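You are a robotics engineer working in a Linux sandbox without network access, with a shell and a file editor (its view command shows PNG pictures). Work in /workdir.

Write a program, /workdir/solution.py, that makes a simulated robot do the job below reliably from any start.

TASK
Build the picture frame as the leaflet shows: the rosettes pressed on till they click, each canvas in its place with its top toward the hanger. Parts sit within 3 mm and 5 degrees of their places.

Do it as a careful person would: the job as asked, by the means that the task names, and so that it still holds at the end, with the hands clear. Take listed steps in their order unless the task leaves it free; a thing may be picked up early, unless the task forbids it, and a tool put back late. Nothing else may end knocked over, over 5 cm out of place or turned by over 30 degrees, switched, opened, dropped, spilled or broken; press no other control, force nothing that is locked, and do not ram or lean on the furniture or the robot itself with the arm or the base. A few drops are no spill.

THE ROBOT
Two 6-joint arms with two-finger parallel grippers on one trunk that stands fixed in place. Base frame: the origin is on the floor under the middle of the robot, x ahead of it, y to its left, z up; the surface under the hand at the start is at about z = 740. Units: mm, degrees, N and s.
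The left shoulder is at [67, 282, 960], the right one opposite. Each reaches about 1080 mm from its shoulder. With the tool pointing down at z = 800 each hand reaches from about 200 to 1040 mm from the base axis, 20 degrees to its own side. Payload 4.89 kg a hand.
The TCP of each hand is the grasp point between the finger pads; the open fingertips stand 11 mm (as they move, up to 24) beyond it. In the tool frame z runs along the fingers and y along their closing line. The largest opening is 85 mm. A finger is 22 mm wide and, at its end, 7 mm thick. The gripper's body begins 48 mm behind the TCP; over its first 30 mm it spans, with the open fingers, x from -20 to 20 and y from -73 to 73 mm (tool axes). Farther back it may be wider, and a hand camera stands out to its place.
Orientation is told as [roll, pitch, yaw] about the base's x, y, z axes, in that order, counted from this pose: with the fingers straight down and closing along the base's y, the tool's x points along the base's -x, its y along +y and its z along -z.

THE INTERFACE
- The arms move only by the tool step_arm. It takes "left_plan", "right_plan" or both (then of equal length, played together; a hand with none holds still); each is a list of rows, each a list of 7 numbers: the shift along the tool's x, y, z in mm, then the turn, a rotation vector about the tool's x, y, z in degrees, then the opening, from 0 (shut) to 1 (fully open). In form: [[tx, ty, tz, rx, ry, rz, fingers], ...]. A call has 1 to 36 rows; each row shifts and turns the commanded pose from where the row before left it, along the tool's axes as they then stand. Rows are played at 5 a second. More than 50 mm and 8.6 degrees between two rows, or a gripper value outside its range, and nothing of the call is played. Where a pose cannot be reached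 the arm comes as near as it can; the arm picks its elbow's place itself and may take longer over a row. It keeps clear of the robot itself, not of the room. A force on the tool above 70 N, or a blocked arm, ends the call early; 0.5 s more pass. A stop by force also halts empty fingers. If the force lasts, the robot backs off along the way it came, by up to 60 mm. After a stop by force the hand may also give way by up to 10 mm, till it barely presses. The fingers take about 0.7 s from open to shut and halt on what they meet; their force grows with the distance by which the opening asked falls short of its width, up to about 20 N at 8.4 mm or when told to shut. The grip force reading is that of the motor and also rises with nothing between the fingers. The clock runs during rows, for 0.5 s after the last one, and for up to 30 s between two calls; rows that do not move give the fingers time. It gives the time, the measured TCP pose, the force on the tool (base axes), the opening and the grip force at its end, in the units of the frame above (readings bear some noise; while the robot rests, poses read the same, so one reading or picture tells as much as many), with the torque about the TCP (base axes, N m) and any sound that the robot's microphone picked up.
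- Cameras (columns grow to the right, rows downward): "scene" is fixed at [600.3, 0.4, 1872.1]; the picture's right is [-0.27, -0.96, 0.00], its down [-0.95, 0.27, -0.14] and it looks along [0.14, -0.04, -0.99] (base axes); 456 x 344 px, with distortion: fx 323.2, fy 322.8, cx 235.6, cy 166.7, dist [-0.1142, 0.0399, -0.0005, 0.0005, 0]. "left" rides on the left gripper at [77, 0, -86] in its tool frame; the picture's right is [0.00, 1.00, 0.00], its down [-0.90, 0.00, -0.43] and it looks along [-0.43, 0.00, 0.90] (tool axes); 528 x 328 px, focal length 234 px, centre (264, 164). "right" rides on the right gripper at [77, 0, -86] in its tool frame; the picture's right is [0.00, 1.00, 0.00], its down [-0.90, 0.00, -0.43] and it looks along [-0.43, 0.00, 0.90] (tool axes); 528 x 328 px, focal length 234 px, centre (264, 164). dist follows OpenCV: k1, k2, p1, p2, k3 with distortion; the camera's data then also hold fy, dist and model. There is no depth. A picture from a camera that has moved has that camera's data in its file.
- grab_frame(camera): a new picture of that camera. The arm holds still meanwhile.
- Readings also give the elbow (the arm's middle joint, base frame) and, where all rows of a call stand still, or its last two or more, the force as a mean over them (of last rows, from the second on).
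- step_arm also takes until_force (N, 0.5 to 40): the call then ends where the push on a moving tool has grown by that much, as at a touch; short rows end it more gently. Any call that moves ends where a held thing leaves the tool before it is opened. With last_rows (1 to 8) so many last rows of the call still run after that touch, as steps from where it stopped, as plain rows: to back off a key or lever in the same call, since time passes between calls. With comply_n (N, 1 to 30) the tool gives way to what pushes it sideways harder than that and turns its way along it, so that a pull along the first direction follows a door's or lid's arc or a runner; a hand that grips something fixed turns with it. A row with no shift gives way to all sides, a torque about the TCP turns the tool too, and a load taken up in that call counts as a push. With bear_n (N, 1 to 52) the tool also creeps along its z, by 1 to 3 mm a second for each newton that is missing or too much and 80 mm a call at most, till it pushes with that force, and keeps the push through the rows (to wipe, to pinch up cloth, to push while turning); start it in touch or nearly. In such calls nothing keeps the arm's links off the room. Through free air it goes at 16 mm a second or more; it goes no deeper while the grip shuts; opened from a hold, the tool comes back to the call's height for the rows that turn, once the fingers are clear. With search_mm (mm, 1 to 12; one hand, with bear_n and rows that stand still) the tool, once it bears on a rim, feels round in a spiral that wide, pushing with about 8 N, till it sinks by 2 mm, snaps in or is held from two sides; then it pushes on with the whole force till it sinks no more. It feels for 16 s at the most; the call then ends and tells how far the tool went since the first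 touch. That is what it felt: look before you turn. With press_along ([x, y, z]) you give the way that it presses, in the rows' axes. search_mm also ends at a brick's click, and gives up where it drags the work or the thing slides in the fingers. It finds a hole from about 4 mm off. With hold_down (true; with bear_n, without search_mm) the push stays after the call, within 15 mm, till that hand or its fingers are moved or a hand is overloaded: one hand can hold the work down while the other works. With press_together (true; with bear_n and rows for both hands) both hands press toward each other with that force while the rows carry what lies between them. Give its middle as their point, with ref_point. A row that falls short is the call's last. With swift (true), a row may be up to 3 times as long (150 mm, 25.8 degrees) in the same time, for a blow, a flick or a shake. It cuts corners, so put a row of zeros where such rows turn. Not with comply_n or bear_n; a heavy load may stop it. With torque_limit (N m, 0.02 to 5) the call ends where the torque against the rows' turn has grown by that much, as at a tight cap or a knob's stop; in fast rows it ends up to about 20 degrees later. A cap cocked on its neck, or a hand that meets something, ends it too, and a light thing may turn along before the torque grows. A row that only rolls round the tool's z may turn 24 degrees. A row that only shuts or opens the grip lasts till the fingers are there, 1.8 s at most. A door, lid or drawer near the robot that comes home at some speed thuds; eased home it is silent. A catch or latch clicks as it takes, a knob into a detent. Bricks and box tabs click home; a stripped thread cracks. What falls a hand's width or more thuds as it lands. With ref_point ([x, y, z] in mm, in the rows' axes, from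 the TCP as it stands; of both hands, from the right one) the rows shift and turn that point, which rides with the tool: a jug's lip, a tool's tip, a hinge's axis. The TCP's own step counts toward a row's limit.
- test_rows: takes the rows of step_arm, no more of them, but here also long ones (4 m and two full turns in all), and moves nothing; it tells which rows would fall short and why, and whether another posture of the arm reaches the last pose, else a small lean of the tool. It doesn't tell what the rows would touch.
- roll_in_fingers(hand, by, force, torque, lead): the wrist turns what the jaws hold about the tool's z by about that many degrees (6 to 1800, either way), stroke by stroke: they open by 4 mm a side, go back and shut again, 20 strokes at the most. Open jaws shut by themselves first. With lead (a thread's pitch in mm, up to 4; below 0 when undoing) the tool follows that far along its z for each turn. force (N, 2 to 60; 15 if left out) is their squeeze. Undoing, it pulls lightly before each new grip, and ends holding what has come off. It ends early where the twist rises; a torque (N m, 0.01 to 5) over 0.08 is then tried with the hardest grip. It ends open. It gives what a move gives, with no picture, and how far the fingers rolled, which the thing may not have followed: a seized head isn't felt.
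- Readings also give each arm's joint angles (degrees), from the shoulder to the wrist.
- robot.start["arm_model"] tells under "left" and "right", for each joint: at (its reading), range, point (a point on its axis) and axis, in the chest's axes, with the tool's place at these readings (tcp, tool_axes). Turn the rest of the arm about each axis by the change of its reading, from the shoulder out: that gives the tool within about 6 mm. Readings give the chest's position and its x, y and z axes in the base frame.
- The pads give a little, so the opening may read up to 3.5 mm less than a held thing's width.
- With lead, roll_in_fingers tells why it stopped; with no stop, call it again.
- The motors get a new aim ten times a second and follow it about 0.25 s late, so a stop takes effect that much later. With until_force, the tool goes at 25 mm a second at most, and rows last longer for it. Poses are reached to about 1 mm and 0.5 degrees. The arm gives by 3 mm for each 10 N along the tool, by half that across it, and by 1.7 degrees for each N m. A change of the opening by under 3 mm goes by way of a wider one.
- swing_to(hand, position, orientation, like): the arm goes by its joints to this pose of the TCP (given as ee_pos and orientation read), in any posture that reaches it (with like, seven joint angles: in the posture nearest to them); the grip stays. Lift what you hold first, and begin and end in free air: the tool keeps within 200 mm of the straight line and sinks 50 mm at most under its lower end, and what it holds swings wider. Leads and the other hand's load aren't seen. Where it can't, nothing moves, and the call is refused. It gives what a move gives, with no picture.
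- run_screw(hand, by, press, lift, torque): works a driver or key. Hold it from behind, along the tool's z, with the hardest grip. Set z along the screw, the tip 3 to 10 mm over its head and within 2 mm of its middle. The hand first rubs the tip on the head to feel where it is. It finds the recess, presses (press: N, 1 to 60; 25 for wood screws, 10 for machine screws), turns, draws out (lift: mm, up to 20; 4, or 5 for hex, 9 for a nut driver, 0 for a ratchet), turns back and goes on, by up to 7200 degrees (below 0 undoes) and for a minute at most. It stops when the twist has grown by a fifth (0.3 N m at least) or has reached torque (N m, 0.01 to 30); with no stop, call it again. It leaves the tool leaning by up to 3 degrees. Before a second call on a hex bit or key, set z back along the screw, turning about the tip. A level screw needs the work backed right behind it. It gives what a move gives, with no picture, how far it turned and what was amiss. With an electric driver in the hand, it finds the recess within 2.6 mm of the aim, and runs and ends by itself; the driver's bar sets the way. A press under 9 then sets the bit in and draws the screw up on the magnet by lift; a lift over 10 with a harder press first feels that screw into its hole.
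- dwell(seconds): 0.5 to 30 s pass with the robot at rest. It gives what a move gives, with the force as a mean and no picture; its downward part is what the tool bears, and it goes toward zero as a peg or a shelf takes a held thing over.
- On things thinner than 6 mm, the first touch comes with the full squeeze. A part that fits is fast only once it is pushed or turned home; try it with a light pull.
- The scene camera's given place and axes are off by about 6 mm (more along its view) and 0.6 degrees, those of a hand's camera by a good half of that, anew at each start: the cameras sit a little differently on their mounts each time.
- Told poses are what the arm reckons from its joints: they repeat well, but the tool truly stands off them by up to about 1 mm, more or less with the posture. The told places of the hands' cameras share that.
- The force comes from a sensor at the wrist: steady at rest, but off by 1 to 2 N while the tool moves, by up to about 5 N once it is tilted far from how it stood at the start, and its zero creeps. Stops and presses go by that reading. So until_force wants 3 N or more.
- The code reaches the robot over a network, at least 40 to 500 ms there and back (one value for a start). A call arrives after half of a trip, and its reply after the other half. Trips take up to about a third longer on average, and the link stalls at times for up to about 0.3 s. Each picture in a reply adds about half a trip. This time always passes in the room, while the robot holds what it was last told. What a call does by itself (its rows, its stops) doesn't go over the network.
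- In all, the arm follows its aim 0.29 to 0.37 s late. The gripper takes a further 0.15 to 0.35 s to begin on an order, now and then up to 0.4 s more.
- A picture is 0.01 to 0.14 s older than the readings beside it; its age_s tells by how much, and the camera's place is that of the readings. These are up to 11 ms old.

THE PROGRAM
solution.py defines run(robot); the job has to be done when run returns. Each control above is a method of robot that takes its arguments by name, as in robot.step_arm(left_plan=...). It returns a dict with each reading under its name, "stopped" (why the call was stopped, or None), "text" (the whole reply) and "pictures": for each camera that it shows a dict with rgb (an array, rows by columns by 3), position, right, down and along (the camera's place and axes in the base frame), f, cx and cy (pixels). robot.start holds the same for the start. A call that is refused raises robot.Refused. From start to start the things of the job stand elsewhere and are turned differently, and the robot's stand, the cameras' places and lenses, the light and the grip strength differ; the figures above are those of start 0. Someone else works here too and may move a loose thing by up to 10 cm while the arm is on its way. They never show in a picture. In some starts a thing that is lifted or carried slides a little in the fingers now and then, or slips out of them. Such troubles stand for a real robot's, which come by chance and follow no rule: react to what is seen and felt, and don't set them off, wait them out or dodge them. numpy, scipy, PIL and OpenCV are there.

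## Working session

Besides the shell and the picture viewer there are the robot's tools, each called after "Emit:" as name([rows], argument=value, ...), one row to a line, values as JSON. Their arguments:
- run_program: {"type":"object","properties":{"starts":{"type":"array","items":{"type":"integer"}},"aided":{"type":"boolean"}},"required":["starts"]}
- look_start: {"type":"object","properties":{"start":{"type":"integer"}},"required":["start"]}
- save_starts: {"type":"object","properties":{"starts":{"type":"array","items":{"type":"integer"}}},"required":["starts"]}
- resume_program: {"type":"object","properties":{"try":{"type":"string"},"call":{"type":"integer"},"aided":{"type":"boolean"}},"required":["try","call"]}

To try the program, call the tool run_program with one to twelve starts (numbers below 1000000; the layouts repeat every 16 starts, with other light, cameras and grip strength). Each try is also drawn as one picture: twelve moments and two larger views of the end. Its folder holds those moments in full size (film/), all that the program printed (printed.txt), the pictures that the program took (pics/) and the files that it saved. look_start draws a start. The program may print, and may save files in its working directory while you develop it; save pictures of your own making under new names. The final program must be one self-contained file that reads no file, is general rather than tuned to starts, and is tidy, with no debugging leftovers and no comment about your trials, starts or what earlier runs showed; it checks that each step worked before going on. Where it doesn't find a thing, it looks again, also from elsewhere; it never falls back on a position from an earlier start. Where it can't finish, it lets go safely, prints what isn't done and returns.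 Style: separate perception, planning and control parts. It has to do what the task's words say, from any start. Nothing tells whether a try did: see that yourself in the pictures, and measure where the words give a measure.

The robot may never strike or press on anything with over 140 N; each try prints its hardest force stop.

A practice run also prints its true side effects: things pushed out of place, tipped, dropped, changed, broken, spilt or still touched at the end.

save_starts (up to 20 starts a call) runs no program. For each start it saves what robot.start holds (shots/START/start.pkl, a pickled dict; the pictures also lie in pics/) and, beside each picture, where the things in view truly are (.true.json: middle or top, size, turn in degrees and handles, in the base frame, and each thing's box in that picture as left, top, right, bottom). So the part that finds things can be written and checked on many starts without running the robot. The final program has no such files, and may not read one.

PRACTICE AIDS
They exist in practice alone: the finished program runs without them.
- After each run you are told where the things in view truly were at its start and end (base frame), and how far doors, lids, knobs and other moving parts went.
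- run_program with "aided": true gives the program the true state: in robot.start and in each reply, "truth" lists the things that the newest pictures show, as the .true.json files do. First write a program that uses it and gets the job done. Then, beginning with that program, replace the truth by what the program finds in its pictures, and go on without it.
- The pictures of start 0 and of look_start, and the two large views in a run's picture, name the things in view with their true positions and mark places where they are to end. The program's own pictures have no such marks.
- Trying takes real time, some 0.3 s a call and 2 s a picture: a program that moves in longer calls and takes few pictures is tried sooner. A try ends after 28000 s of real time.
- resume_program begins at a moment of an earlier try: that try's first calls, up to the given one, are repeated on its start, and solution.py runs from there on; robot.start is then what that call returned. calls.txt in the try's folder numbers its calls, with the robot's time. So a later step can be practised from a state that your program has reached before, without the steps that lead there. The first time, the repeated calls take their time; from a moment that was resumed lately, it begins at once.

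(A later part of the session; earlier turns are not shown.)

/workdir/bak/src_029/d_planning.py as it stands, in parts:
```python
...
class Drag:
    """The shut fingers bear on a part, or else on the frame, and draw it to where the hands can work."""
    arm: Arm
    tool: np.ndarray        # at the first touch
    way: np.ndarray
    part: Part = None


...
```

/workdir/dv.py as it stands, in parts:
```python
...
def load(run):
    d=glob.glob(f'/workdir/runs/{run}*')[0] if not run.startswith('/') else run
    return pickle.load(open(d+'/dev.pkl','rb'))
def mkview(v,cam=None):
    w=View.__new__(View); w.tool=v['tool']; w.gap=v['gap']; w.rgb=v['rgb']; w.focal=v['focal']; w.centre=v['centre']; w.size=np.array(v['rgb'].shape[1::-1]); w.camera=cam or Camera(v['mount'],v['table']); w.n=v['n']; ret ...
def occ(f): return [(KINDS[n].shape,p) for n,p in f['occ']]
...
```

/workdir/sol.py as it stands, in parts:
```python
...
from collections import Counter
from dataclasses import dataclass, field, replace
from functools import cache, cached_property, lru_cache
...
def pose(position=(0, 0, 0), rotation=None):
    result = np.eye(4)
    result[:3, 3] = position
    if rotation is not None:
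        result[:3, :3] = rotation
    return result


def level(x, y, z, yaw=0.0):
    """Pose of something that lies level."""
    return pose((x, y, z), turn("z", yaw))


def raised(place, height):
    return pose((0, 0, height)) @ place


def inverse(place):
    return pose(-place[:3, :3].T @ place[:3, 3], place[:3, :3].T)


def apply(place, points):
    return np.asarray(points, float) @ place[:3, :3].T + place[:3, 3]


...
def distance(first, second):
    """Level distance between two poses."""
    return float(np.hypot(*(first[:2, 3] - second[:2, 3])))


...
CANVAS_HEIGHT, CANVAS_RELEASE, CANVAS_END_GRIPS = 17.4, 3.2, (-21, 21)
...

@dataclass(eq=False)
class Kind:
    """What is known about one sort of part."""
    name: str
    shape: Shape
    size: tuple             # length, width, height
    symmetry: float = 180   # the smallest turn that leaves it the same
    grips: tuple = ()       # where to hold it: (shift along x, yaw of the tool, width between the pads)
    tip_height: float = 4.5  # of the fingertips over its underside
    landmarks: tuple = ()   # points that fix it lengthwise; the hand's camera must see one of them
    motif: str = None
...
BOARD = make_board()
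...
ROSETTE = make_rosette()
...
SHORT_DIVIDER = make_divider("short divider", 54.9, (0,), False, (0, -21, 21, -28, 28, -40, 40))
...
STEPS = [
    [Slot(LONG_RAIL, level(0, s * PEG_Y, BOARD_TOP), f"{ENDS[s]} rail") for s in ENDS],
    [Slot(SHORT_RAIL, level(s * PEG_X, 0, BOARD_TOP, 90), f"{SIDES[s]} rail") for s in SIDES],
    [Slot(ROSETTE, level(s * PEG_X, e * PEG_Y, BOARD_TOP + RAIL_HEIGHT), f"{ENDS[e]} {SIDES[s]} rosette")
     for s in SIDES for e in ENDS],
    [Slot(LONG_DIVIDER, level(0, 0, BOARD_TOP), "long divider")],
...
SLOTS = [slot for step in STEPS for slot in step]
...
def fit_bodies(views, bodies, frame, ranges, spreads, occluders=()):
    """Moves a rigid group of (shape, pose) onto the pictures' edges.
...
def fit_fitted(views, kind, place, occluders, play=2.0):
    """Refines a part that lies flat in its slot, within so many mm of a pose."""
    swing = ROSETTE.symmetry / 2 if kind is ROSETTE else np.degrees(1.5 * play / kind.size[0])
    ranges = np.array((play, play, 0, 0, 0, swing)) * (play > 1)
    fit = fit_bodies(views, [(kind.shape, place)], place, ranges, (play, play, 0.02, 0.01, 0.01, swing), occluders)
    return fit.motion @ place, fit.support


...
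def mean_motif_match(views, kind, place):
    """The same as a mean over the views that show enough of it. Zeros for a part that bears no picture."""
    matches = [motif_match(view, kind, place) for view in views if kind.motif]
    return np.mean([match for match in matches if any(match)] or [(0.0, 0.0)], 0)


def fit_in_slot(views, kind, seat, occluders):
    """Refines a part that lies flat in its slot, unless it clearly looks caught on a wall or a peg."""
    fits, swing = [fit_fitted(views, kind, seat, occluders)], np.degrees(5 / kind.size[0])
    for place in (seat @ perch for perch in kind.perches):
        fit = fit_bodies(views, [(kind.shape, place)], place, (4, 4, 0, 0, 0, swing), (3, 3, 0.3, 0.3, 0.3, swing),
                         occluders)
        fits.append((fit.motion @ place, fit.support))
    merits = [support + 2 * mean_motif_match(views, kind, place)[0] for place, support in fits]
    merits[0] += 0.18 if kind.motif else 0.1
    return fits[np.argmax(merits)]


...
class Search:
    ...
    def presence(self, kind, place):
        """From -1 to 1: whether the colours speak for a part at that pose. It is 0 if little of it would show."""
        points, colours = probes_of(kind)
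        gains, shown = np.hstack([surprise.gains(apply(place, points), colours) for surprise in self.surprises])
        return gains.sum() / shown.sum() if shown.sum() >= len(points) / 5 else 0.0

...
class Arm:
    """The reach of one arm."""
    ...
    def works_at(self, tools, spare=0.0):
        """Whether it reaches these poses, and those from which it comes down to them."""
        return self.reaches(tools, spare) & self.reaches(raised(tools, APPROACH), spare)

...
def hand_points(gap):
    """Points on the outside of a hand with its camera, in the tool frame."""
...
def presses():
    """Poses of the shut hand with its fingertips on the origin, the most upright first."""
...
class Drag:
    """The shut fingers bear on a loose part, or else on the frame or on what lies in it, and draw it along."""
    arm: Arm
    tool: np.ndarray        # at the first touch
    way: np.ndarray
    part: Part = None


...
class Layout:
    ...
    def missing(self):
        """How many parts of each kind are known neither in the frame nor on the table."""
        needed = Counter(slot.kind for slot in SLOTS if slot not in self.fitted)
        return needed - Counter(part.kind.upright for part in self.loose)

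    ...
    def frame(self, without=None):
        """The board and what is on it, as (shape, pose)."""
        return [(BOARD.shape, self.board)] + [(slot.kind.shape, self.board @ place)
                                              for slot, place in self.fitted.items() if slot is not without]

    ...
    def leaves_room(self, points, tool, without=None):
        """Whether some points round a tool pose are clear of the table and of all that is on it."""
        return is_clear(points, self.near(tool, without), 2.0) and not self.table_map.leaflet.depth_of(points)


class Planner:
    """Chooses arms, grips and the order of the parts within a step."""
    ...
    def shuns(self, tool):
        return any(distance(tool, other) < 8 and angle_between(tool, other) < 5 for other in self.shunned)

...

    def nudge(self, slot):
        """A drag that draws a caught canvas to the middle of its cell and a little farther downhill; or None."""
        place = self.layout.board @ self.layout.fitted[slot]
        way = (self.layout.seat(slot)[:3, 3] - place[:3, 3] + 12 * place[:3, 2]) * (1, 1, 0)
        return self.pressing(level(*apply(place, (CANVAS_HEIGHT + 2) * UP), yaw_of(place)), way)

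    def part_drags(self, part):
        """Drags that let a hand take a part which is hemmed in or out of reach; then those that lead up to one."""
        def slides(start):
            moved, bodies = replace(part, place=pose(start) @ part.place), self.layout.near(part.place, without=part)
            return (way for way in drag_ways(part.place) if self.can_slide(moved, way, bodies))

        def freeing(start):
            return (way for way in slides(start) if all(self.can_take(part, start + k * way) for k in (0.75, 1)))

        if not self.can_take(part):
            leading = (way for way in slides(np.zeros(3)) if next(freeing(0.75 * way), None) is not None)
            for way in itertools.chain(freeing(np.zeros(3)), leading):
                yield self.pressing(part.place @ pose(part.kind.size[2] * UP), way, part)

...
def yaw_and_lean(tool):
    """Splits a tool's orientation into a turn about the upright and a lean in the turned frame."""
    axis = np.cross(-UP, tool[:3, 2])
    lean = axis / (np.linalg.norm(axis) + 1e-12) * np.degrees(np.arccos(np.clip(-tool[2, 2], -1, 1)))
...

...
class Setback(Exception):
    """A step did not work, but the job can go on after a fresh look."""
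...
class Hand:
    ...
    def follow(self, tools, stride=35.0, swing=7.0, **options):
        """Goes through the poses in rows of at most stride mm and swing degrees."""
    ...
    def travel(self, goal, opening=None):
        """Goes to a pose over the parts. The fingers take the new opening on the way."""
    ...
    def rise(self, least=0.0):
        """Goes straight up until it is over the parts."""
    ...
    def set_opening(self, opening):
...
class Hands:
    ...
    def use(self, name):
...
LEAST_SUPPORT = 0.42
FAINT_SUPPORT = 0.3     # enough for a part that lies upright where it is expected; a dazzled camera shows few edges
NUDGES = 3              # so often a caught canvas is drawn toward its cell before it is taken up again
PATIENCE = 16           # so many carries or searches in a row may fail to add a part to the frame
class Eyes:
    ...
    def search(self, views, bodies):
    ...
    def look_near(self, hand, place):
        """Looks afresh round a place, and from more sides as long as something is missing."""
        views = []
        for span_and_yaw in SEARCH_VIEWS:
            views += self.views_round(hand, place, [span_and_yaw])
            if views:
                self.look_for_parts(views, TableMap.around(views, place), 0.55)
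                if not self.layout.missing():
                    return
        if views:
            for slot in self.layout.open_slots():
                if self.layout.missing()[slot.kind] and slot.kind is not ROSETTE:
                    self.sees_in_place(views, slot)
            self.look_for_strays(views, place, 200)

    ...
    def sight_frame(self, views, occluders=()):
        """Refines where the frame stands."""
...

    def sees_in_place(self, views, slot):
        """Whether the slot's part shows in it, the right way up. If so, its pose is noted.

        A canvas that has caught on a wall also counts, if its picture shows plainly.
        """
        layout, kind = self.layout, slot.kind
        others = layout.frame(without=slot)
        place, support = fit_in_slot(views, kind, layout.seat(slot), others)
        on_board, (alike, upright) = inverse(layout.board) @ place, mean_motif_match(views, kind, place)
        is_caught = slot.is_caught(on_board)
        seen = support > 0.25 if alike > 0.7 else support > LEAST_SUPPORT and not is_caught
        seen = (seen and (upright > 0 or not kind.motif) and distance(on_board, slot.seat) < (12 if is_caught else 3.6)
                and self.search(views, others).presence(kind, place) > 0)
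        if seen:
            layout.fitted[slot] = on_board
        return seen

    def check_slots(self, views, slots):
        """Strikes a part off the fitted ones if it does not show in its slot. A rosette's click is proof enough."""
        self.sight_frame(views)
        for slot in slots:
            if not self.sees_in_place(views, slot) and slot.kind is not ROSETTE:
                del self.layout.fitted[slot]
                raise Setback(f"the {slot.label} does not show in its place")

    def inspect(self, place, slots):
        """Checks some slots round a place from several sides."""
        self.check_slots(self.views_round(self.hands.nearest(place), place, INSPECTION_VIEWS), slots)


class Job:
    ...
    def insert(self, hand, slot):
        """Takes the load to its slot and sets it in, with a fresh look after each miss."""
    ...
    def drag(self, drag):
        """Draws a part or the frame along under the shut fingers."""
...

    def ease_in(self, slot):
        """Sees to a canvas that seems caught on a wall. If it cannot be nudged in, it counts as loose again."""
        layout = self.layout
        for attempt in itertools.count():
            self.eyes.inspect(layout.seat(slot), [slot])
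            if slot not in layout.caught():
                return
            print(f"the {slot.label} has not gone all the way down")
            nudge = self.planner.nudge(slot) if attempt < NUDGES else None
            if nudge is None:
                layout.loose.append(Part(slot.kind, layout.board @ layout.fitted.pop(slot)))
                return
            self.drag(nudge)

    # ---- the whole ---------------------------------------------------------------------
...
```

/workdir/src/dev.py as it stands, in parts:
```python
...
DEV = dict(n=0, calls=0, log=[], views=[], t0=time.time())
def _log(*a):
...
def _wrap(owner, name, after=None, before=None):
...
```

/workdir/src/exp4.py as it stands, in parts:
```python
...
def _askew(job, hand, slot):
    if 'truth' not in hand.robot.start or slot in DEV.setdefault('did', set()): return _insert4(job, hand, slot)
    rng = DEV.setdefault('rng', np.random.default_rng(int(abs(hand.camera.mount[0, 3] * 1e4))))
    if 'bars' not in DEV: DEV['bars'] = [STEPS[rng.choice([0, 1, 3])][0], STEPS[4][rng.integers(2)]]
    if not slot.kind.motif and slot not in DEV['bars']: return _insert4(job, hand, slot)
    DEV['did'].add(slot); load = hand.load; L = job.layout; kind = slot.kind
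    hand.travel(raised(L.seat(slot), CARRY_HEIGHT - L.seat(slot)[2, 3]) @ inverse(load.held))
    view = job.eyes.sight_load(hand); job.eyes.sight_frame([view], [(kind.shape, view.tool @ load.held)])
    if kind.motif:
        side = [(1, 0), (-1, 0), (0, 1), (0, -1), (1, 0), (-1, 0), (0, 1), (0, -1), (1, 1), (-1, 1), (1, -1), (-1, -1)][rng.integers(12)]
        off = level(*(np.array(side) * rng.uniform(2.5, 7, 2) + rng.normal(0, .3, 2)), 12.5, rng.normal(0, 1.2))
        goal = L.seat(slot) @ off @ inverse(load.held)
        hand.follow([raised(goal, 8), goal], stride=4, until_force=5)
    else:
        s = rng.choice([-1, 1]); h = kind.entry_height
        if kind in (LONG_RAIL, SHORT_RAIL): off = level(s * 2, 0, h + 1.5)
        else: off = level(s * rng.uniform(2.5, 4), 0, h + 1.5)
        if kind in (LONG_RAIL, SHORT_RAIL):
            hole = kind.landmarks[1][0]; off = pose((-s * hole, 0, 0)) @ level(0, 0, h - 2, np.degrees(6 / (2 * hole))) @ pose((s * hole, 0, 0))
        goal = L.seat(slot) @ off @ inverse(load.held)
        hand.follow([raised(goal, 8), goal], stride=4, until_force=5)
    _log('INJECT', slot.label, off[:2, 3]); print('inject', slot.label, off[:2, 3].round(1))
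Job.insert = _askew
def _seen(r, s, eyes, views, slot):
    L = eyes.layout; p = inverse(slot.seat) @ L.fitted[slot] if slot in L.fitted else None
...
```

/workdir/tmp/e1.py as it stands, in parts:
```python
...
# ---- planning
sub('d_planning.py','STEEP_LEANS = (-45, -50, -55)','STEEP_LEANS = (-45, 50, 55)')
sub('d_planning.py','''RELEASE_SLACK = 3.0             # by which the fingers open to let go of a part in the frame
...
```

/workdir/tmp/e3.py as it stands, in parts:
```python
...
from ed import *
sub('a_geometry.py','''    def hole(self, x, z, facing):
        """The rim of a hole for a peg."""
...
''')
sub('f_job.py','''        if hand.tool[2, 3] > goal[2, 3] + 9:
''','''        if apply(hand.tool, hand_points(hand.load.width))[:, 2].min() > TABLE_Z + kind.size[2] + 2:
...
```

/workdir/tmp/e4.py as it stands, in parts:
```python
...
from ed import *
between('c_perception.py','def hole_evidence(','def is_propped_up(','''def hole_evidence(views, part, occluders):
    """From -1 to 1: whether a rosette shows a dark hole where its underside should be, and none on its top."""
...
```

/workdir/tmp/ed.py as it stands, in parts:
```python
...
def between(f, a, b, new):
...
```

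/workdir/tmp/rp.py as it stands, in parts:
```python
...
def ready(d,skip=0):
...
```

```bash
cd /workdir/tmp && cat > tilt4.py <<'E'
import sys; sys.path.insert(0,'/workdir')
from dv import *
np.set_printoptions(precision=2,suppress=True,linewidth=200)
def test(V,k,seat,others):
    fits=[fit_fitted(V,k,seat,others)]; sw=np.degrees(5/k.size[0])
    for g in k.perches:
        g=seat@g
        f=fit_bodies(V,[(k.shape,g)],g,(4,4,0,0,0,sw),(3,3,.3,.3,.3,sw),others); fits.append((f.motion@g,f.support))
    return np.array([s for p,s in fits])
for run,sets in (('030_start224',[[94,95,96],[98,99],[100,101,102],[104,105]]),('030_start57',None),('030_start48',None)):
    D=load(run)
    print(run)
    for v in D['views']:
        for f in v['fits']:
            if f['what']=='fitted' and f['kind']=='short divider':
                print('  post',v['n'],test([mkview(v)],SHORT_DIVIDER,f['before'],occ(f)))
    groups={}
    for v in D['views']:
        for f in v['fits']:
            if f['what']=='board' and sum(n=='short divider' for n,p in f['occ'])==2: groups.setdefault(f['after'].tobytes(),(f,[]))[1].append(v)
    n=0
    for f,vs in groups.values():
        if len(vs)<2: continue
        n+=1
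        if n>9: break
        V=[mkview(v) for v in vs]; out=[]
        for slot in STEPS[4]:
            seat=f['after']@slot.seat
            others=[(BOARD.shape,f['after'])]+[(s,p) for s,p in occ(f) if distance(p,seat)>12]
            out.append(test(V,SHORT_DIVIDER,seat,others))
        print('  ',[v['n'] for v in vs],*out)
E
python3 tilt4.py
```

```text
030_start224
  post 85 [1.   0.89 0.98]
  post 89 [0.93 0.52 1.  ]
   [94, 95, 96] [0.84 0.59 0.62] [0.52 0.38 0.75]
   [98, 99] [0.89 0.44 0.75] [0.67 0.51 0.71]
   [98, 99] [0.78 0.52 0.74] [0.67 0.57 0.72]
   [100, 101, 102] [0.87 0.53 0.58] [0.63 0.47 0.82]
   [104, 105] [0.99 0.72 0.77] [0.69 0.39 0.7 ]
   [104, 105] [0.82 0.68 0.75] [0.53 0.49 0.71]
   [106, 107, 108] [0.8  0.49 0.62] [0.63 0.45 0.86]
   [110, 111] [1.   0.4  0.66] [0.67 0.43 0.73]
   [110, 111] [0.98 0.61 0.66] [0.45 0.56 0.71]
030_start57
  post 90 [0.95 0.88 1.  ]
  post 95 [1.   0.67 0.63]
   [100, 101, 102] [0.81 0.48 0.59] [0.44 0.37 0.93]
   [104, 105] [0.92 0.6  0.66] [0.61 0.54 0.8 ]
   [106, 107, 108] [0.92 0.41 0.53] [0.47 0.38 0.81]
   [110, 111] [0.88 0.6  0.52] [0.7  0.55 0.79]
   [110, 111] [0.11 0.12 0.09] [0.08 0.   0.03]
   [112, 113, 114] [0.96 0.32 0.62] [0.47 0.41 0.81]
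   [116, 117] [0.82 0.54 0.51] [0.7  0.5  0.73]
   [116, 117] [0.08 0.11 0.08] [0.1  0.16 0.05]
   [118, 119, 120] [0.93 0.36 0.61] [0.48 0.4  0.81]
030_start48
  post 85 [1.   0.92 0.84]
  post 89 [0.71 1.   0.65]
  post 90 [1.  1.  0.9]
  post 91 [0.78 0.76 0.7 ]
  post 92 [0.43 0.7  0.25]
  post 102 [1.   0.53 0.73]
   [118, 119, 120] [0.98 0.39 0.41] [0.91 0.55 0.5 ]
   [122, 123] [0.99 0.66 0.56] [1.   0.52 0.65]
   [122, 123] [0.82 0.69 0.52] [0.88 0.67 0.69]
   [124, 125, 126] [0.96 0.5  0.43] [0.82 0.51 0.51]
   [128, 129] [0.88 0.55 0.61] [1.   0.55 0.67]
   [128, 129] [0.88 0.62 0.62] [0.94 0.67 0.69]
   [130, 131, 132] [0.99 0.41 0.47] [0.83 0.56 0.53]
   [134, 135] [0.93 0.57 0.63] [0.99 0.51 0.69]
   [134, 135] [0.85 0.49 0.63] [0.94 0.62 0.71]
```

```bash
cd /workdir && python3 - <<'E'
import sys; sys.path.insert(0,'tmp'); from ed import *
sub('c_perception.py','merits[0] += 0.18 if kind.motif else 0.1','merits[0] += 0.18 if kind.motif else 0.03')
sub('c_perception.py','unless it clearly looks caught on a wall or a peg.','unless it looks more like one that has caught on a wall or a peg.')
sub('d_planning.py','''"""The shut fingers bear on a loose part, or else on the frame or on what lies in it, and draw it along."""''','''"""The shut fingers bear on a part, or else on the frame, and draw it to where the hands can work."""''')
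sub('d_planning.py','''@dataclass(eq=False)
class Layout:''','''@dataclass(eq=False)
class Nudge:
    """The shut fingers push a caught canvas off its wall. They pass over the canvases that are all the way down."""
    arm: Arm
    start: np.ndarray
    end: np.ndarray


@dataclass(eq=False)
class Layout:''')
between('d_planning.py','    def nudge(self, slot):','    def part_drags(self','''    def nudge(self, slot):
        """A push on the side of a caught canvas that stands highest and farthest out; or None."""
        seat, place = self.layout.seat(slot), self.layout.board @ self.layout.fitted[slot]
        local = inverse(seat) @ place
        inward = 12 * local[:2, 2] - local[:2, 3]
        track = seat @ level(0, 0, CANVAS_HEIGHT + 2.5, 90 * round(np.degrees(np.arctan2(*inward[::-1])) / 90))
        side, seated_side = (apply(inverse(track) @ p, slot.kind.shape.corners)[:, 0].min() for p in (place, seat))
        for press, arm in itertools.product(presses(), self.arms):
            points = apply(press, hand_points(0))
            lead = points[points[:, 2] < 8, 0].max()
            start, end = (track @ pose((x - lead, 0, 0)) @ press for x in (side - 4, seated_side + 4))
            if (arm.works_at(np.array([start, end])).all() and not self.shuns(start)
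                    and self.layout.leaves_room(apply(start, hand_points(0)), start)):
                return Nudge(arm, start, end)
        return None

''')
between('f_job.py','    def sees_in_place(','    def inspect(','''    def sees_in_place(self, views, slot):
        """Notes whether and how the slot's part shows in it, the right way up. A rosette's click is proof enough.

        A canvas that has caught on a wall also counts, if its picture shows plainly.
        """
        layout, kind = self.layout, slot.kind
        others = layout.frame(without=slot)
        place, support = fit_in_slot(views, kind, layout.seat(slot), others)
        on_board, (alike, upright) = inverse(layout.board) @ place, mean_motif_match(views, kind, place)
        is_caught = slot.is_caught(on_board)
        is_plain = support > 0.25 if alike > 0.7 else support > LEAST_SUPPORT and not is_caught
        if (is_plain and (upright > 0 or not kind.motif) and distance(on_board, slot.seat) < (12 if is_caught else 3.6)
                and self.search(views, others).presence(kind, place) > 0):
            layout.fitted[slot] = on_board
        elif kind is not ROSETTE:
            layout.fitted.pop(slot, None)
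        return slot in layout.fitted

    def check_slots(self, views, slots):
        self.sight_frame(views)
        for slot in slots:
            if not self.sees_in_place(views, slot):
                raise Setback(f"the {slot.label} does not show in its place")

''')
sub('f_job.py','''                if self.layout.missing()[slot.kind] and slot.kind is not ROSETTE:
                    self.sees_in_place(views, slot)
''','''                if self.layout.missing()[slot.kind] and slot.kind is not ROSETTE and self.sees_in_place(views, slot):
                    with suppress(Setback):
                        self.inspect(self.layout.seat(slot), [slot])
''')
sub('a_geometry.py','from dataclasses import','from contextlib import suppress\nfrom dataclasses import')
sub('f_job.py','''    def ease_in(self, slot):''','''    def nudge(self, nudge):
        hand = self.hands.use(nudge.arm.name)
        hand.travel(raised(nudge.start, 30), 0)
        if hand.follow([nudge.start], stride=5, until_force=6):
            raise Setback("the fingers did not get beside the canvas")
        hand.follow([nudge.end], stride=1.2, until_force=5)
        hand.follow([nudge.start, raised(nudge.start, 30)], stride=10)

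    def ease_in(self, slot):''')
sub('f_job.py','            self.drag(nudge)\n','            self.nudge(nudge)\n')
sub('f_job.py','# so often a caught canvas is drawn toward its cell before it is taken up again','# so often a caught canvas is pushed toward its cell before it is taken up again')
s=open('src/exp4.py').read()
s=s.replace("DEV['bars'] = [STEPS[rng.choice([0, 1, 3])][0], STEPS[4][rng.integers(2)]]","DEV['bars'] = [STEPS[4][rng.integers(2)], *rng.permutation(STEPS[5])[:3]]")
s=s.replace("if not slot.kind.motif and slot not in DEV['bars']","if slot not in DEV['bars']")
s=s.replace("print('inject', slot.label, off[:2, 3].round(1))","print('inject', slot.label, off[:2, 3].round(1))\n    if not kind.motif and rng.random() < 0.5:\n        hand.set_opening(load.width + 7); hand.rise(); hand.load = None; raise Setback('injected slip')")
s+="_wrap(Job, 'nudge', None, lambda job, n: _log('CARRY NUDGE', n.arm.name, n.start[:3, 3], n.end[:3, 3] - n.start[:3, 3], yaw_and_lean(n.start)))\n"
open('src/exp4.py','w').write(s)
E
./build.sh src/dev.py src/exp4.py && python3 -c "import solution" && awk 'length>120' sol.py | head
cat > tmp/nud.py <<'E'
from rp import *
import pickle,time
st=pickle.load(open(sorted(glob.glob('/workdir/shots/*/start.pkl'))[0],'rb'))
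arms=[Arm(n,st) for n in ('left','right')]
cams,V,L=ready('029_start232')
for bx,by in ((840,0),(895,-50),(917,-88),(950,60)):
    L.board=level(bx,by,740.3,-90); P=Planner(arms,L); out=[]; t=time.time()
    for slot in STEPS[-1]:
        for perch in slot.kind.perches:
            L.fitted={s:s.seat for s in SLOTS}; L.fitted[slot]=slot.seat@(perch if abs(perch[:2,3]).sum() else pose((3,-4,0))@perch)
            n=P.nudge(slot); out.append(None if n is None else (round(float(np.linalg.norm(yaw_and_lean(n.start)[1]))),round(float(distance(n.start,n.end)))))
    print(bx,by,Counter(out),round(time.time()-t,1))
E
cd tmp && python3 nud.py
```

```text
840 0 Counter({(0, 10): 39, (15, 10): 9, (0, 12): 6}) 0.5
895 -50 Counter({(0, 10): 25, (15, 10): 17, (30, 10): 6, (0, 12): 5, (15, 12): 1}) 0.6
917 -88 Counter({(0, 10): 22, (15, 10): 20, (30, 10): 6, (0, 12): 4, (15, 12): 2}) 0.5
950 60 Counter({(15, 10): 24, (30, 10): 14, (0, 10): 7, (15, 12): 4, (45, 10): 3, (0, 12): 2}) 1.1
```

Emit:
run_program(starts=[224,57,49,50,51,52,54,61], aided=true)

```text
start 224: the program ran to its end; ended at 1102 s after 482 calls; force stops 0; side effects: none; picture: runs/031_start224/film.png
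truly, at the start (base frame, mm): backing board middle [906.0, -50.0, 754.0], turned -90.0 degrees; long frame rail middle [715.0, -80.0, 747.0], turned -85.0 degrees; short frame rail middle [936.0, -232.0, 747.0], turned 2.0 degrees; long frame rail middle [782.0, -15.0, 747.0], turned -89.0 degrees; short frame rail middle [917.0, -325.0, 747.0], turned -41.0 degrees; long divider middle [1041.0, 38.0, 746.0], turned -86.0 degrees; short divider middle [751.0, -367.0, 746.0], turned -122.0 degrees; short divider middle [716.0, -512.0, 746.0], turned 74.0 degrees; small hill canvas middle [751.0, 300.0, 749.0], turned -105.0 degrees; small palm canvas middle [982.0, 162.0, 749.0], turned 88.0 degrees; small sunflower canvas middle [1008.0, 365.0, 749.0], turned -40.0 degrees; small harbour canvas middle [726.0, 188.0, 749.0], turned 136.0 degrees; small cat canvas middle [867.0, 262.0, 749.0], turned 4.0 degrees; small poppy canvas middle [891.0, 166.0, 749.0], turned 132.0 degrees; corner rosette middle [787.0, -267.0, 747.0], turned -52.0 degrees; corner rosette middle [975.0, -495.0, 747.0], turned 52.0 degrees
truly, at the end (base frame, mm): backing board middle [906.0, -51.0, 754.0], turned -90.0 degrees; long frame rail middle [827.0, -50.0, 755.0], turned 90.0 degrees; short frame rail middle [894.0, -178.0, 755.0], turned 0.0 degrees; long frame rail middle [963.0, -51.0, 755.0], turned -90.0 degrees; short frame rail middle [895.0, 77.0, 755.0], turned 0.0 degrees; long divider middle [894.0, -50.0, 754.0], turned -90.0 degrees; short divider middle [894.0, -10.0, 754.0], turned -180.0 degrees; short divider middle [894.0, -90.0, 754.0], turned -1.0 degrees; small hill canvas middle [924.0, 29.0, 760.0], turned -90.0 degrees; small palm canvas middle [925.0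, -51.0, 760.0], turned -90.0 degrees; small sunflower canvas middle [924.0, -131.0, 760.0], turned -90.0 degrees; small harbour canvas middle [864.0, 29.0, 760.0], turned -90.0 degrees; small cat canvas middle [863.0, -51.0, 760.0], turned -90.0 degrees; small poppy canvas middle [864.0, -130.0, 760.0], turned -90.0 degrees; corner rosette middle [827.0, 77.0, 769.0], turned -136.0 degrees; corner rosette middle [962.0, -178.0, 769.0], turned 135.0 degrees
the left rail does not show in its place
the right arm was stopped: stopped in row 7 (right hand): the held thing left the tool; the commanded pose is now the measured one
inject harbour canvas [-6.2  3.2]
the harbour canvas has not gone all the way down
inject cat canvas [6.6 2.5]
the cat canvas has not gone all the way down
inject poppy canvas [3.8 0.2]
the poppy canvas has not gone all the way down
the frame is built
calls 482 views 152 real 1443s (steps 1154 pics 161 cpu 105 mem 335)

start 57: the program ran to its end; ended at 851 s after 416 calls; force stops 0; side effects: none; picture: runs/031_start57/film.png
truly, at the start (base frame, mm): backing board middle [853.0, 56.0, 754.0], turned -90.0 degrees; long frame rail middle [650.0, 17.0, 747.0], turned 78.0 degrees; short frame rail middle [753.0, -433.0, 747.0], turned 136.0 degrees; long frame rail middle [729.0, 43.0, 747.0], turned -88.0 degrees; short frame rail middle [939.0, -177.0, 747.0], turned 8.0 degrees; long divider middle [918.0, -115.0, 746.0], turned -177.0 degrees; short divider middle [837.0, -317.0, 746.0], turned 4.0 degrees; short divider middle [681.0, -297.0, 746.0], turned -1.0 degrees; small hill canvas middle [824.0, 299.0, 749.0], turned 41.0 degrees; small palm canvas middle [678.0, 239.0, 749.0], turned -100.0 degrees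; small sunflower canvas middle [698.0, 377.0, 749.0], turned -55.0 degrees; small harbour canvas middle [973.0, 246.0, 749.0], turned -160.0 degrees; small cat canvas middle [993.0, 397.0, 749.0], turned -141.0 degrees; small poppy canvas middle [759.0, 494.0, 749.0], turned -123.0 degrees; corner rosette middle [819.0, -200.0, 747.0], turned -41.0 degrees; corner rosette middle [930.0, -315.0, 747.0], turned 167.0 degrees
truly, at the end (base frame, mm): backing board middle [853.0, 56.0, 754.0], turned -91.0 degrees; long frame rail middle [910.0, 55.0, 755.0], turned -91.0 degrees; short frame rail middle [844.0, 184.0, 755.0], turned -1.0 degrees; long frame rail middle [774.0, 57.0, 755.0], turned 89.0 degrees; short frame rail middle [839.0, -72.0, 755.0], turned -1.0 degrees; long divider middle [842.0, 56.0, 754.0], turned -91.0 degrees; short divider middle [841.0, 16.0, 754.0], turned 179.0 degrees; short divider middle [843.0, 96.0, 754.0], turned 179.0 degrees; small hill canvas middle [875.0, 135.0, 760.0], turned -91.0 degrees; small palm canvas middle [872.0, 56.0, 760.0], turned -91.0 degrees; small sunflower canvas middle [871.0, -25.0, 760.0], turned -91.0 degrees; small harbour canvas middle [813.0, 137.0, 760.0], turned -91.0 degrees; small cat canvas middle [812.0, 56.0, 760.0], turned -91.0 degrees; small poppy canvas middle [810.0, -24.0, 760.0], turned -91.0 degrees; corner rosette middle [772.0, -70.0, 769.0], turned -136.0 degrees; corner rosette middle [907.0, -72.0, 769.0], turned 89.0 degrees
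inject right short divider [-3.9  0. ]
inject hill canvas [-0.1  5.9]
the hill canvas has not gone all the way down
inject poppy canvas [ 0.3 -6.9]
the poppy canvas does not show in its place
inject cat canvas [ 0.1 -3.9]
the cat canvas has not gone all the way down
the frame is built
calls 416 views 135 real 1324s (steps 1072 pics 125 cpu 104 mem 316)

start 49: the program ran to its end; ended at 927 s after 433 calls; force stops 0; side effects: none; picture: runs/031_start49/film.png
truly, at the start (base frame, mm): backing board middle [856.0, 8.0, 754.0], turned -90.0 degrees; long frame rail middle [669.0, -48.0, 747.0], turned 85.0 degrees; short frame rail middle [862.0, -206.0, 747.0], turned 4.0 degrees; long frame rail middle [731.0, 2.0, 747.0], turned -90.0 degrees; short frame rail middle [879.0, -260.0, 747.0], turned 0.0 degrees; long divider middle [994.0, -16.0, 746.0], turned -97.0 degrees; short divider middle [840.0, -318.0, 746.0], turned 8.0 degrees; short divider middle [756.0, -431.0, 746.0], turned -149.0 degrees; small hill canvas middle [785.0, 301.0, 749.0], turned -58.0 degrees; small palm canvas middle [942.0, 194.0, 749.0], turned -1.0 degrees; small sunflower canvas middle [890.0, 307.0, 749.0], turned -156.0 degrees; small harbour canvas middle [863.0, 406.0, 749.0], turned -60.0 degrees; small cat canvas middle [675.0, 379.0, 749.0], turned 8.0 degrees; small poppy canvas middle [685.0, 215.0, 749.0], turned -70.0 degrees; corner rosette middle [1105.0, -207.0, 747.0], turned 145.0 degrees; corner rosette middle [726.0, -190.0, 747.0], turned 39.0 degrees
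truly, at the end (base frame, mm): backing board middle [855.0, 9.0, 754.0], turned -91.0 degrees; long frame rail middle [911.0, 8.0, 755.0], turned -91.0 degrees; short frame rail middle [842.0, -119.0, 755.0], turned -1.0 degrees; long frame rail middle [776.0, 10.0, 755.0], turned 89.0 degrees; short frame rail middle [846.0, 137.0, 755.0], turned -1.0 degrees; long divider middle [843.0, 10.0, 754.0], turned -91.0 degrees; short divider middle [843.0, -30.0, 754.0], turned 179.0 degrees; short divider middle [843.0, 50.0, 754.0], turned 179.0 degrees; small hill canvas middle [874.0, 90.0, 760.0], turned -91.0 degrees; small palm canvas middle [873.0, 10.0, 760.0], turned -90.0 degrees; small sunflower canvas middle [872.0, -71.0, 760.0], turned -91.0 degrees; small harbour canvas middle [814.0, 91.0, 760.0], turned -91.0 degrees; small cat canvas middle [813.0, 11.0, 760.0], turned -91.0 degrees; small poppy canvas middle [812.0, -70.0, 760.0], turned -91.0 degrees; corner rosette middle [913.0, 136.0, 769.0], turned 45.0 degrees; corner rosette middle [778.0, 137.0, 769.0], turned -45.0 degrees
inject left short divider [3.2 0. ]
the left short divider does not show in its place
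inject harbour canvas [-5.8 -0.1]
the harbour canvas has not gone all the way down
inject cat canvas [-0.4  3.7]
the cat canvas has not gone all the way down
the left arm was stopped: stopped in row 3 (left hand): the held thing left the tool; the commanded pose is now the measured one
the frame is built
calls 433 views 140 real 1269s (steps 984 pics 142 cpu 111 mem 323)

start 50: the program ran to its end; ended at 1138 s after 543 calls; force stops 0; side effects: none; picture: runs/031_start50/film.png
truly, at the start (base frame, mm): backing board middle [852.0, 106.0, 754.0], turned -90.0 degrees; long frame rail middle [665.0, 85.0, 747.0], turned -93.0 degrees; short frame rail middle [881.0, -140.0, 747.0], turned 6.0 degrees; long frame rail middle [727.0, 122.0, 747.0], turned -93.0 degrees; short frame rail middle [727.0, -410.0, 747.0], turned 74.0 degrees; long divider middle [989.0, 73.0, 746.0], turned 84.0 degrees; short divider middle [891.0, -336.0, 746.0], turned -83.0 degrees; short divider middle [735.0, -131.0, 746.0], turned -46.0 degrees; small hill canvas middle [811.0, 348.0, 749.0], turned 177.0 degrees; small palm canvas middle [665.0, 379.0, 749.0], turned 138.0 degrees; small sunflower canvas middle [930.0, 570.0, 749.0], turned -14.0 degrees; small harbour canvas middle [1057.0, 356.0, 749.0], turned 168.0 degrees; small cat canvas middle [950.0, 424.0, 749.0], turned -115.0 degrees; small poppy canvas middle [738.0, 563.0, 749.0], turned 119.0 degrees; corner rosette middle [740.0, -234.0, 747.0], turned -95.0 degrees; corner rosette middle [762.0, -290.0, 747.0], turned 101.0 degrees
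truly, at the end (base frame, mm): backing board middle [853.0, 106.0, 754.0], turned -90.0 degrees; long frame rail middle [773.0, 107.0, 755.0], turned 90.0 degrees; short frame rail middle [842.0, 234.0, 755.0], turned 0.0 degrees; long frame rail middle [909.0, 106.0, 755.0], turned 90.0 degrees; short frame rail middle [841.0, -22.0, 755.0], turned 0.0 degrees; long divider middle [841.0, 105.0, 754.0], turned 90.0 degrees; short divider middle [841.0, 66.0, 754.0], turned 0.0 degrees; short divider middle [842.0, 145.0, 754.0], turned 180.0 degrees; small hill canvas middle [872.0, 187.0, 760.0], turned -90.0 degrees; small palm canvas middle [872.0, 104.0, 760.0], turned -90.0 degrees; small sunflower canvas middle [871.0, 26.0, 760.0], turned -90.0 degrees; small harbour canvas middle [811.0, 186.0, 760.0], turned -90.0 degrees; small cat canvas middle [811.0, 105.0, 760.0], turned -90.0 degrees; small poppy canvas middle [810.0, 25.0, 760.0], turned -90.0 degrees; corner rosette middle [774.0, 234.0, 769.0], turned -137.0 degrees; corner rosette middle [773.0, -21.0, 769.0], turned 0.0 degrees
the right arm was stopped: stopped in row 11 (right hand): the held thing left the tool; the commanded pose is now the measured one
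inject hill canvas [ 4.9 -4.1]
the hill canvas has not gone all the way down
the hill canvas has not gone all the way down
inject palm canvas [0.4 3.7]
the palm canvas has not gone all the way down
inject poppy canvas [-4.7 -0.5]
the sunflower canvas does not go in
the sunflower canvas does not go in
the poppy canvas has not gone all the way down
the frame is built
calls 543 views 173 real 1708s (steps 1424 pics 161 cpu 109 mem 361)

start 51: the program ran to its end; ended at 1074 s after 471 calls; force stops 0; side effects: none; picture: runs/031_start51/film.png
truly, at the start (base frame, mm): backing board middle [856.0, 0.0, 754.0], turned -90.0 degrees; long frame rail middle [663.0, -31.0, 747.0], turned -89.0 degrees; short frame rail middle [963.0, -204.0, 747.0], turned 1.0 degrees; long frame rail middle [728.0, -1.0, 747.0], turned -93.0 degrees; short frame rail middle [917.0, -283.0, 747.0], turned -18.0 degrees; long divider middle [1003.0, 22.0, 746.0], turned 89.0 degrees; short divider middle [1027.0, -372.0, 746.0], turned -180.0 degrees; short divider middle [702.0, -369.0, 746.0], turned 158.0 degrees; small hill canvas middle [940.0, 283.0, 749.0], turned 121.0 degrees; small palm canvas middle [713.0, 198.0, 749.0], turned 105.0 degrees; small sunflower canvas middle [706.0, 359.0, 749.0], turned -96.0 degrees; small harbour canvas middle [906.0, 191.0, 749.0], turned -16.0 degrees; small cat canvas middle [802.0, 422.0, 749.0], turned 26.0 degrees; small poppy canvas middle [815.0, 215.0, 749.0], turned 88.0 degrees; corner rosette middle [674.0, -459.0, 747.0], turned -123.0 degrees; corner rosette middle [809.0, -229.0, 747.0], turned -160.0 degrees
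truly, at the end (base frame, mm): backing board middle [854.0, -2.0, 754.0], turned -91.0 degrees; long frame rail middle [910.0, -3.0, 755.0], turned 89.0 degrees; short frame rail middle [845.0, 126.0, 755.0], turned -1.0 degrees; long frame rail middle [774.0, 0.0, 755.0], turned 89.0 degrees; short frame rail middle [841.0, -129.0, 755.0], turned 179.0 degrees; long divider middle [842.0, -1.0, 754.0], turned 89.0 degrees; short divider middle [843.0, 39.0, 754.0], turned 179.0 degrees; short divider middle [842.0, -41.0, 754.0], turned -1.0 degrees; small hill canvas middle [875.0, 77.0, 760.0], turned -91.0 degrees; small palm canvas middle [873.0, -2.0, 760.0], turned -91.0 degrees; small sunflower canvas middle [871.0, -82.0, 760.0], turned -91.0 degrees; small harbour canvas middle [814.0, 79.0, 760.0], turned -91.0 degrees; small cat canvas middle [812.0, -1.0, 760.0], turned -91.0 degrees; small poppy canvas middle [810.0, -81.0, 760.0], turned -91.0 degrees; corner rosette middle [777.0, 127.0, 769.0], turned 133.0 degrees; corner rosette middle [773.0, -128.0, 769.0], turned 134.0 degrees
the bottom rail does not show in its place
inject right short divider [3.7 0. ]
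the right short divider does not show in its place
the right short divider does not show in its place
inject hill canvas [-5.7  2.2]
the hill canvas has not gone all the way down
inject poppy canvas [-4.6 -0. ]
the poppy canvas has not gone all the way down
inject palm canvas [-4.6 -0.4]
the palm canvas has not gone all the way down
the frame is built
calls 471 views 153 real 1435s (steps 1129 pics 141 cpu 130 mem 337)

start 52: the program ran to its end; ended at 1624 s after 700 calls; force stops 0; side effects: none; picture: runs/031_start52/film.png
truly, at the start (base frame, mm): backing board middle [848.0, -100.0, 754.0], turned -88.0 degrees; long frame rail middle [657.0, -103.0, 747.0], turned -87.0 degrees; short frame rail middle [839.0, -368.0, 747.0], turned 68.0 degrees; long frame rail middle [712.0, -62.0, 747.0], turned -93.0 degrees; short frame rail middle [1033.0, -357.0, 747.0], turned -93.0 degrees; long divider middle [1000.0, -66.0, 746.0], turned -78.0 degrees; short divider middle [746.0, -580.0, 746.0], turned -53.0 degrees; short divider middle [947.0, -328.0, 746.0], turned 105.0 degrees; small hill canvas middle [810.0, 282.0, 749.0], turned 126.0 degrees; small palm canvas middle [754.0, 159.0, 749.0], turned 78.0 degrees; small sunflower canvas middle [974.0, 319.0, 749.0], turned 78.0 degrees; small harbour canvas middle [892.0, 129.0, 749.0], turned -125.0 degrees; small cat canvas middle [700.0, 301.0, 749.0], turned 140.0 degrees; small poppy canvas middle [995.0, 122.0, 749.0], turned -130.0 degrees; corner rosette middle [975.0, -513.0, 747.0], turned 110.0 degrees; corner rosette middle [864.0, -529.0, 747.0], turned 160.0 degrees
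truly, at the end (base frame, mm): backing board middle [848.0, -88.0, 754.0], turned -89.0 degrees; long frame rail middle [769.0, -90.0, 755.0], turned 91.0 degrees; short frame rail middle [840.0, -216.0, 755.0], turned 1.0 degrees; long frame rail middle [904.0, -87.0, 755.0], turned 91.0 degrees; short frame rail middle [834.0, 39.0, 755.0], turned 1.0 degrees; long divider middle [836.0, -90.0, 754.0], turned -88.0 degrees; short divider middle [837.0, -129.0, 755.0], turned -179.0 degrees; short divider middle [830.0, -49.0, 766.0], turned 1.0 degrees; small hill canvas middle [865.0, -7.0, 762.0], turned -89.0 degrees; small palm canvas middle [867.0, -90.0, 760.0], turned -89.0 degrees; small sunflower canvas middle [868.0, -168.0, 760.0], turned -89.0 degrees; small harbour canvas middle [803.0, -8.0, 760.0], turned -89.0 degrees; small cat canvas middle [806.0, -91.0, 760.0], turned -89.0 degrees; small poppy canvas middle [810.0, -170.0, 760.0], turned -88.0 degrees; corner rosette middle [901.0, 40.0, 769.0], turned 45.0 degrees; corner rosette middle [907.0, -214.0, 769.0], turned 47.0 degrees
the right arm was stopped: stopped in row 8 (right hand): the held thing left the tool; the commanded pose is now the measured one
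the rosette has left the fingers
inject left short divider [-2.7  0. ]
injected slip
the short divider is not where it was
inject harbour canvas [-0.5  6.4]
the harbour canvas does not show in its place
the board is not where it was
the board is not where it was
the board is not where it was
the cat canvas sits badly in the fingers
the cat canvas sits badly in the fingers
the board is not where it was
the board is not where it was
inject poppy canvas [ 0.1 -3.9]
the poppy canvas has not gone all the way down
inject sunflower canvas [0.2 3.9]
the sunflower canvas has not gone all the way down
the frame is built
calls 700 views 226 real 2334s (steps 1868 pics 263 cpu 185 mem 420)

start 54: the program ran to its end; ended at 1093 s after 519 calls; force stops 0; side effects: none; picture: runs/031_start54/film.png
truly, at the start (base frame, mm): backing board middle [846.0, 27.0, 754.0], turned -90.0 degrees; long frame rail middle [656.0, -35.0, 747.0], turned -88.0 degrees; short frame rail middle [854.0, -178.0, 747.0], turned 13.0 degrees; long frame rail middle [715.0, -6.0, 747.0], turned -95.0 degrees; short frame rail middle [799.0, -269.0, 747.0], turned -1.0 degrees; long divider middle [980.0, -6.0, 746.0], turned -85.0 degrees; short divider middle [1000.0, -358.0, 746.0], turned -178.0 degrees; short divider middle [836.0, -484.0, 746.0], turned -178.0 degrees; small hill canvas middle [761.0, 264.0, 749.0], turned -174.0 degrees; small palm canvas middle [998.0, 225.0, 749.0], turned 88.0 degrees; small sunflower canvas middle [946.0, 370.0, 749.0], turned -106.0 degrees; small harbour canvas middle [921.0, 239.0, 749.0], turned -99.0 degrees; small cat canvas middle [714.0, 391.0, 749.0], turned 4.0 degrees; small poppy canvas middle [839.0, 369.0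, 749.0], turned -154.0 degrees; corner rosette middle [961.0, -409.0, 747.0], turned 149.0 degrees; corner rosette middle [820.0, -393.0, 747.0], turned 56.0 degrees
truly, at the end (base frame, mm): backing board middle [845.0, 28.0, 754.0], turned -90.0 degrees; long frame rail middle [902.0, 27.0, 755.0], turned 90.0 degrees; short frame rail middle [833.0, -100.0, 755.0], turned 0.0 degrees; long frame rail middle [766.0, 28.0, 755.0], turned 90.0 degrees; short frame rail middle [834.0, 156.0, 755.0], turned 180.0 degrees; long divider middle [835.0, 29.0, 754.0], turned -90.0 degrees; short divider middle [835.0, 68.0, 754.0], turned 180.0 degrees; short divider middle [834.0, -11.0, 754.0], turned 180.0 degrees; small hill canvas middle [865.0, 109.0, 760.0], turned -90.0 degrees; small palm canvas middle [864.0, 29.0, 760.0], turned -90.0 degrees; small sunflower canvas middle [864.0, -51.0, 760.0], turned -91.0 degrees; small harbour canvas middle [804.0, 109.0, 760.0], turned -90.0 degrees; small cat canvas middle [803.0, 29.0, 760.0], turned -90.0 degrees; small poppy canvas middle [802.0, -53.0, 760.0], turned -90.0 degrees; corner rosette middle [901.0, -100.0, 769.0], turned 46.0 degrees; corner rosette middle [767.0, 156.0, 769.0], turned -46.0 degrees
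the right arm was stopped: stopped in row 9 (right hand): the held thing left the tool; the commanded pose is now the measured one
inject left short divider [2.6 0. ]
injected slip
inject harbour canvas [-4.7 -0.2]
the harbour canvas has not gone all the way down
the hill canvas is not where it was
inject cat canvas [3.6 0. ]
the cat canvas has not gone all the way down
inject poppy canvas [-0.6  5.4]
the poppy canvas has not gone all the way down
the poppy canvas has not gone all the way down
the left arm was stopped: stopped in row 9 (left hand): the held thing left the tool; the commanded pose is now the measured one
the frame is built
calls 519 views 163 real 1544s (steps 1222 pics 150 cpu 141 mem 350)

start 61: the program ran to its end; ended at 1131 s after 476 calls; force stops 0; side effects: none; picture: runs/031_start61/film.png
truly, at the start (base frame, mm): backing board middle [869.0, -20.0, 754.0], turned -90.0 degrees; long frame rail middle [661.0, -32.0, 747.0], turned -88.0 degrees; short frame rail middle [925.0, -211.0, 747.0], turned 1.0 degrees; long frame rail middle [741.0, -26.0, 747.0], turned -87.0 degrees; short frame rail middle [875.0, -293.0, 747.0], turned 6.0 degrees; long divider middle [1007.0, -3.0, 746.0], turned 88.0 degrees; short divider middle [960.0, -408.0, 746.0], turned -17.0 degrees; short divider middle [768.0, -372.0, 746.0], turned 91.0 degrees; small hill canvas middle [701.0, 398.0, 749.0], turned -107.0 degrees; small palm canvas middle [817.0, 317.0, 749.0], turned -8.0 degrees; small sunflower canvas middle [834.0, 468.0, 749.0], turned 121.0 degrees; small harbour canvas middle [927.0, 359.0, 749.0], turned 179.0 degrees; small cat canvas middle [883.0, 202.0, 749.0], turned -2.0 degrees; small poppy canvas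 middle [987.0, 192.0, 749.0], turned 156.0 degrees; corner rosette middle [691.0, -354.0, 747.0], turned -23.0 degrees; corner rosette middle [673.0, -211.0, 747.0], turned 50.0 degrees
truly, at the end (base frame, mm): backing board middle [869.0, -20.0, 754.0], turned -90.0 degrees; long frame rail middle [926.0, -20.0, 755.0], turned 90.0 degrees; short frame rail middle [857.0, -147.0, 755.0], turned 0.0 degrees; long frame rail middle [790.0, -19.0, 755.0], turned 90.0 degrees; short frame rail middle [858.0, 108.0, 755.0], turned 180.0 degrees; long divider middle [858.0, -19.0, 754.0], turned -90.0 degrees; short divider middle [858.0, 20.0, 754.0], turned 0.0 degrees; short divider middle [858.0, -59.0, 754.0], turned 0.0 degrees; small hill canvas middle [888.0, 60.0, 760.0], turned -90.0 degrees; small palm canvas middle [888.0, -19.0, 760.0], turned -90.0 degrees; small sunflower canvas middle [888.0, -99.0, 760.0], turned -90.0 degrees; small harbour canvas middle [826.0, 60.0, 760.0], turned -90.0 degrees; small cat canvas middle [826.0, -19.0, 760.0], turned -90.0 degrees; small poppy canvas middle [829.0, -99.0, 760.0], turned -90.0 degrees; corner rosette middle [790.0, 108.0, 769.0], turned -91.0 degrees; corner rosette middle [926.0, 107.0, 769.0], turned -47.0 degrees
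the top rail does not show in its place
inject left short divider [-3.5  0. ]
the left short divider does not show in its place
inject cat canvas [2.5 5.3]
the cat canvas has not gone all the way down
inject hill canvas [0.1 6.9]
the hill canvas has not gone all the way down
inject poppy canvas [ 6.2 -6.2]
the poppy canvas has not gone all the way down
the poppy canvas has not gone all the way down
the frame is built
calls 476 views 151 real 1556s (steps 1252 pics 170 cpu 116 mem 334)
```

```bash
cd /workdir; f() { grep "SEES\|INJECT\|CARRY\|SETBACK\|STANCE\|STRAY\|detect" runs/031_start$1/log.txt | awk -v a=$2 -v b=$3 '{n=substr($1,2)+0} n>=a&&n<=b' | cut -c1-250 | sed 's/ \+/ /g; s/small //g; s/canvas //; s/\.0\([],]\)/\1/g'; }; grep -n "INJECT" runs/031_start52/log.txt | head -2; f 52 300 560
```

```text
548:[293] INJECT left short divider [-2.72  0.  ]
653:[351] INJECT harbour canvas [-0.54  6.41]
[301] detect []
[301] SEES left short divider 3 True [-1.34 -2.12 0.01 0. -0. 1.62] TRUE [('short div', [835, -62, 764], 50)]
[307] SEES left short divider 3 True [-0.78 -3.04 0.01 0. -0. 1.43] TRUE [('short div', [835, -62, 764], 50)]
[307] CARRY short divider [ 744.96 -579.78] right x21 yaw0 lean0 side0 w8 slack 14.0 -> right short divider cost 0.34 real 950s
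[312] SETBACK the short divider is not where it was
[315] detect [('short divider', [801, -556], 127, 0.81)]
[321] STANCE short divider [103, 104, 105] [ 801. -555.] z0.0 tilt 0 0.94
[321] CARRY short divider [ 800.73 -555.28] right x21 yaw0 lean0 side0 w8 slack 14.0 -> right short divider cost 0.33 real 992s
[340] SEES right short divider 1 True [ 0.24 -0.31 0. 0. -0. -0.34] TRUE [('short div', [835, -63, 764], 51)]
[340] CARRY harbour [891.71 129.59] left x0 yaw0 lean0 side0 w50 slack 14.0 -> harbour canvas cost 0.09 real 1049s
[351] INJECT harbour [-0.54 6.41]
[354] SEES harbour 1 False None TRUE [('short div', [835, -63, 764], 51)]
[354] SETBACK the harbour does not show in its place
[356] detect []
[358] detect []
[360] detect []
[360] SEES harbour 3 False None TRUE [('short div', [835, -63, 764], 51)]
[360] STRAY harbour [115, 116, 117] [('harbour canvas', array([811.86, -20.59, 760.27]), -90, 'tilt', 0, 0.82), ('harbour canvas', array([811.85, -20.6 , 761.29]), -90, 'tilt', 0, 0.82)]
[367] STANCE harbour [118, 119, 120] [812. -21.] z20.3 tilt 0 0.82
[367] CARRY harbour [812.42 -21.07] left x0 yaw180 lean0 side0 w50 slack 14.0 -> harbour canvas cost 0.00 real 1161s
[377] SETBACK the board is not where it was
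[390] detect []
[390] CARRY harbour [680. -20.] left x2 yaw0 lean-7 side0 w50 slack 14.0 -> harbour canvas cost 0.13 real 1234s
[405] SEES harbour 1 True [-1.15 -0.02 0.01 0. -0. -0.24] TRUE [('short div', [836, -64, 763], 39)]
[405] CARRY palm [753.29 159.54] right x0 yaw0 lean0 side0 w50 slack 14.0 -> palm canvas cost 0.14 real 1278s
[420] SETBACK the board is not where it was
[433] detect []
[433] CARRY palm [ 680. -100.] right x0 yaw180 lean0 side0 w50 slack 14.0 -> palm canvas cost 0.09 real 1384s
[458] SEES palm 1 True [-1.12 -0.02 -0. 0. -0. 0.2 ] TRUE [('short div', [832, -53, 765], 90)]
[458] CARRY cat [700.28 301.91] left x0 yaw0 lean0 side0 w50 slack 14.0 -> cat canvas cost 0.21 real 1487s
[472] SETBACK the board is not where it was
[485] detect []
[485] CARRY cat [ 680. -100.] left x0 yaw180 lean0 side0 w50 slack 14.0 -> cat canvas cost 0.06 real 1588s
[503] SETBACK the cat sits badly in the fingers
[512] detect []
[512] CARRY cat [ 680. -100.] left x0 yaw180 lean0 side0 w50 slack 14.0 -> cat canvas cost 0.06 real 1692s
[526] SETBACK the cat sits badly in the fingers
[535] detect []
[535] CARRY cat [ 680. -100.] left x2 yaw0 lean-7 side0 w50 slack 14.0 -> cat canvas cost 0.13 real 1768s
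[544] SETBACK the board is not where it was
[557] detect []
[557] CARRY cat [ 680. -100.] right x-2 yaw0 lean7 side0 w50 slack 14.0 -> cat canvas cost 0.13 real 1825s
```

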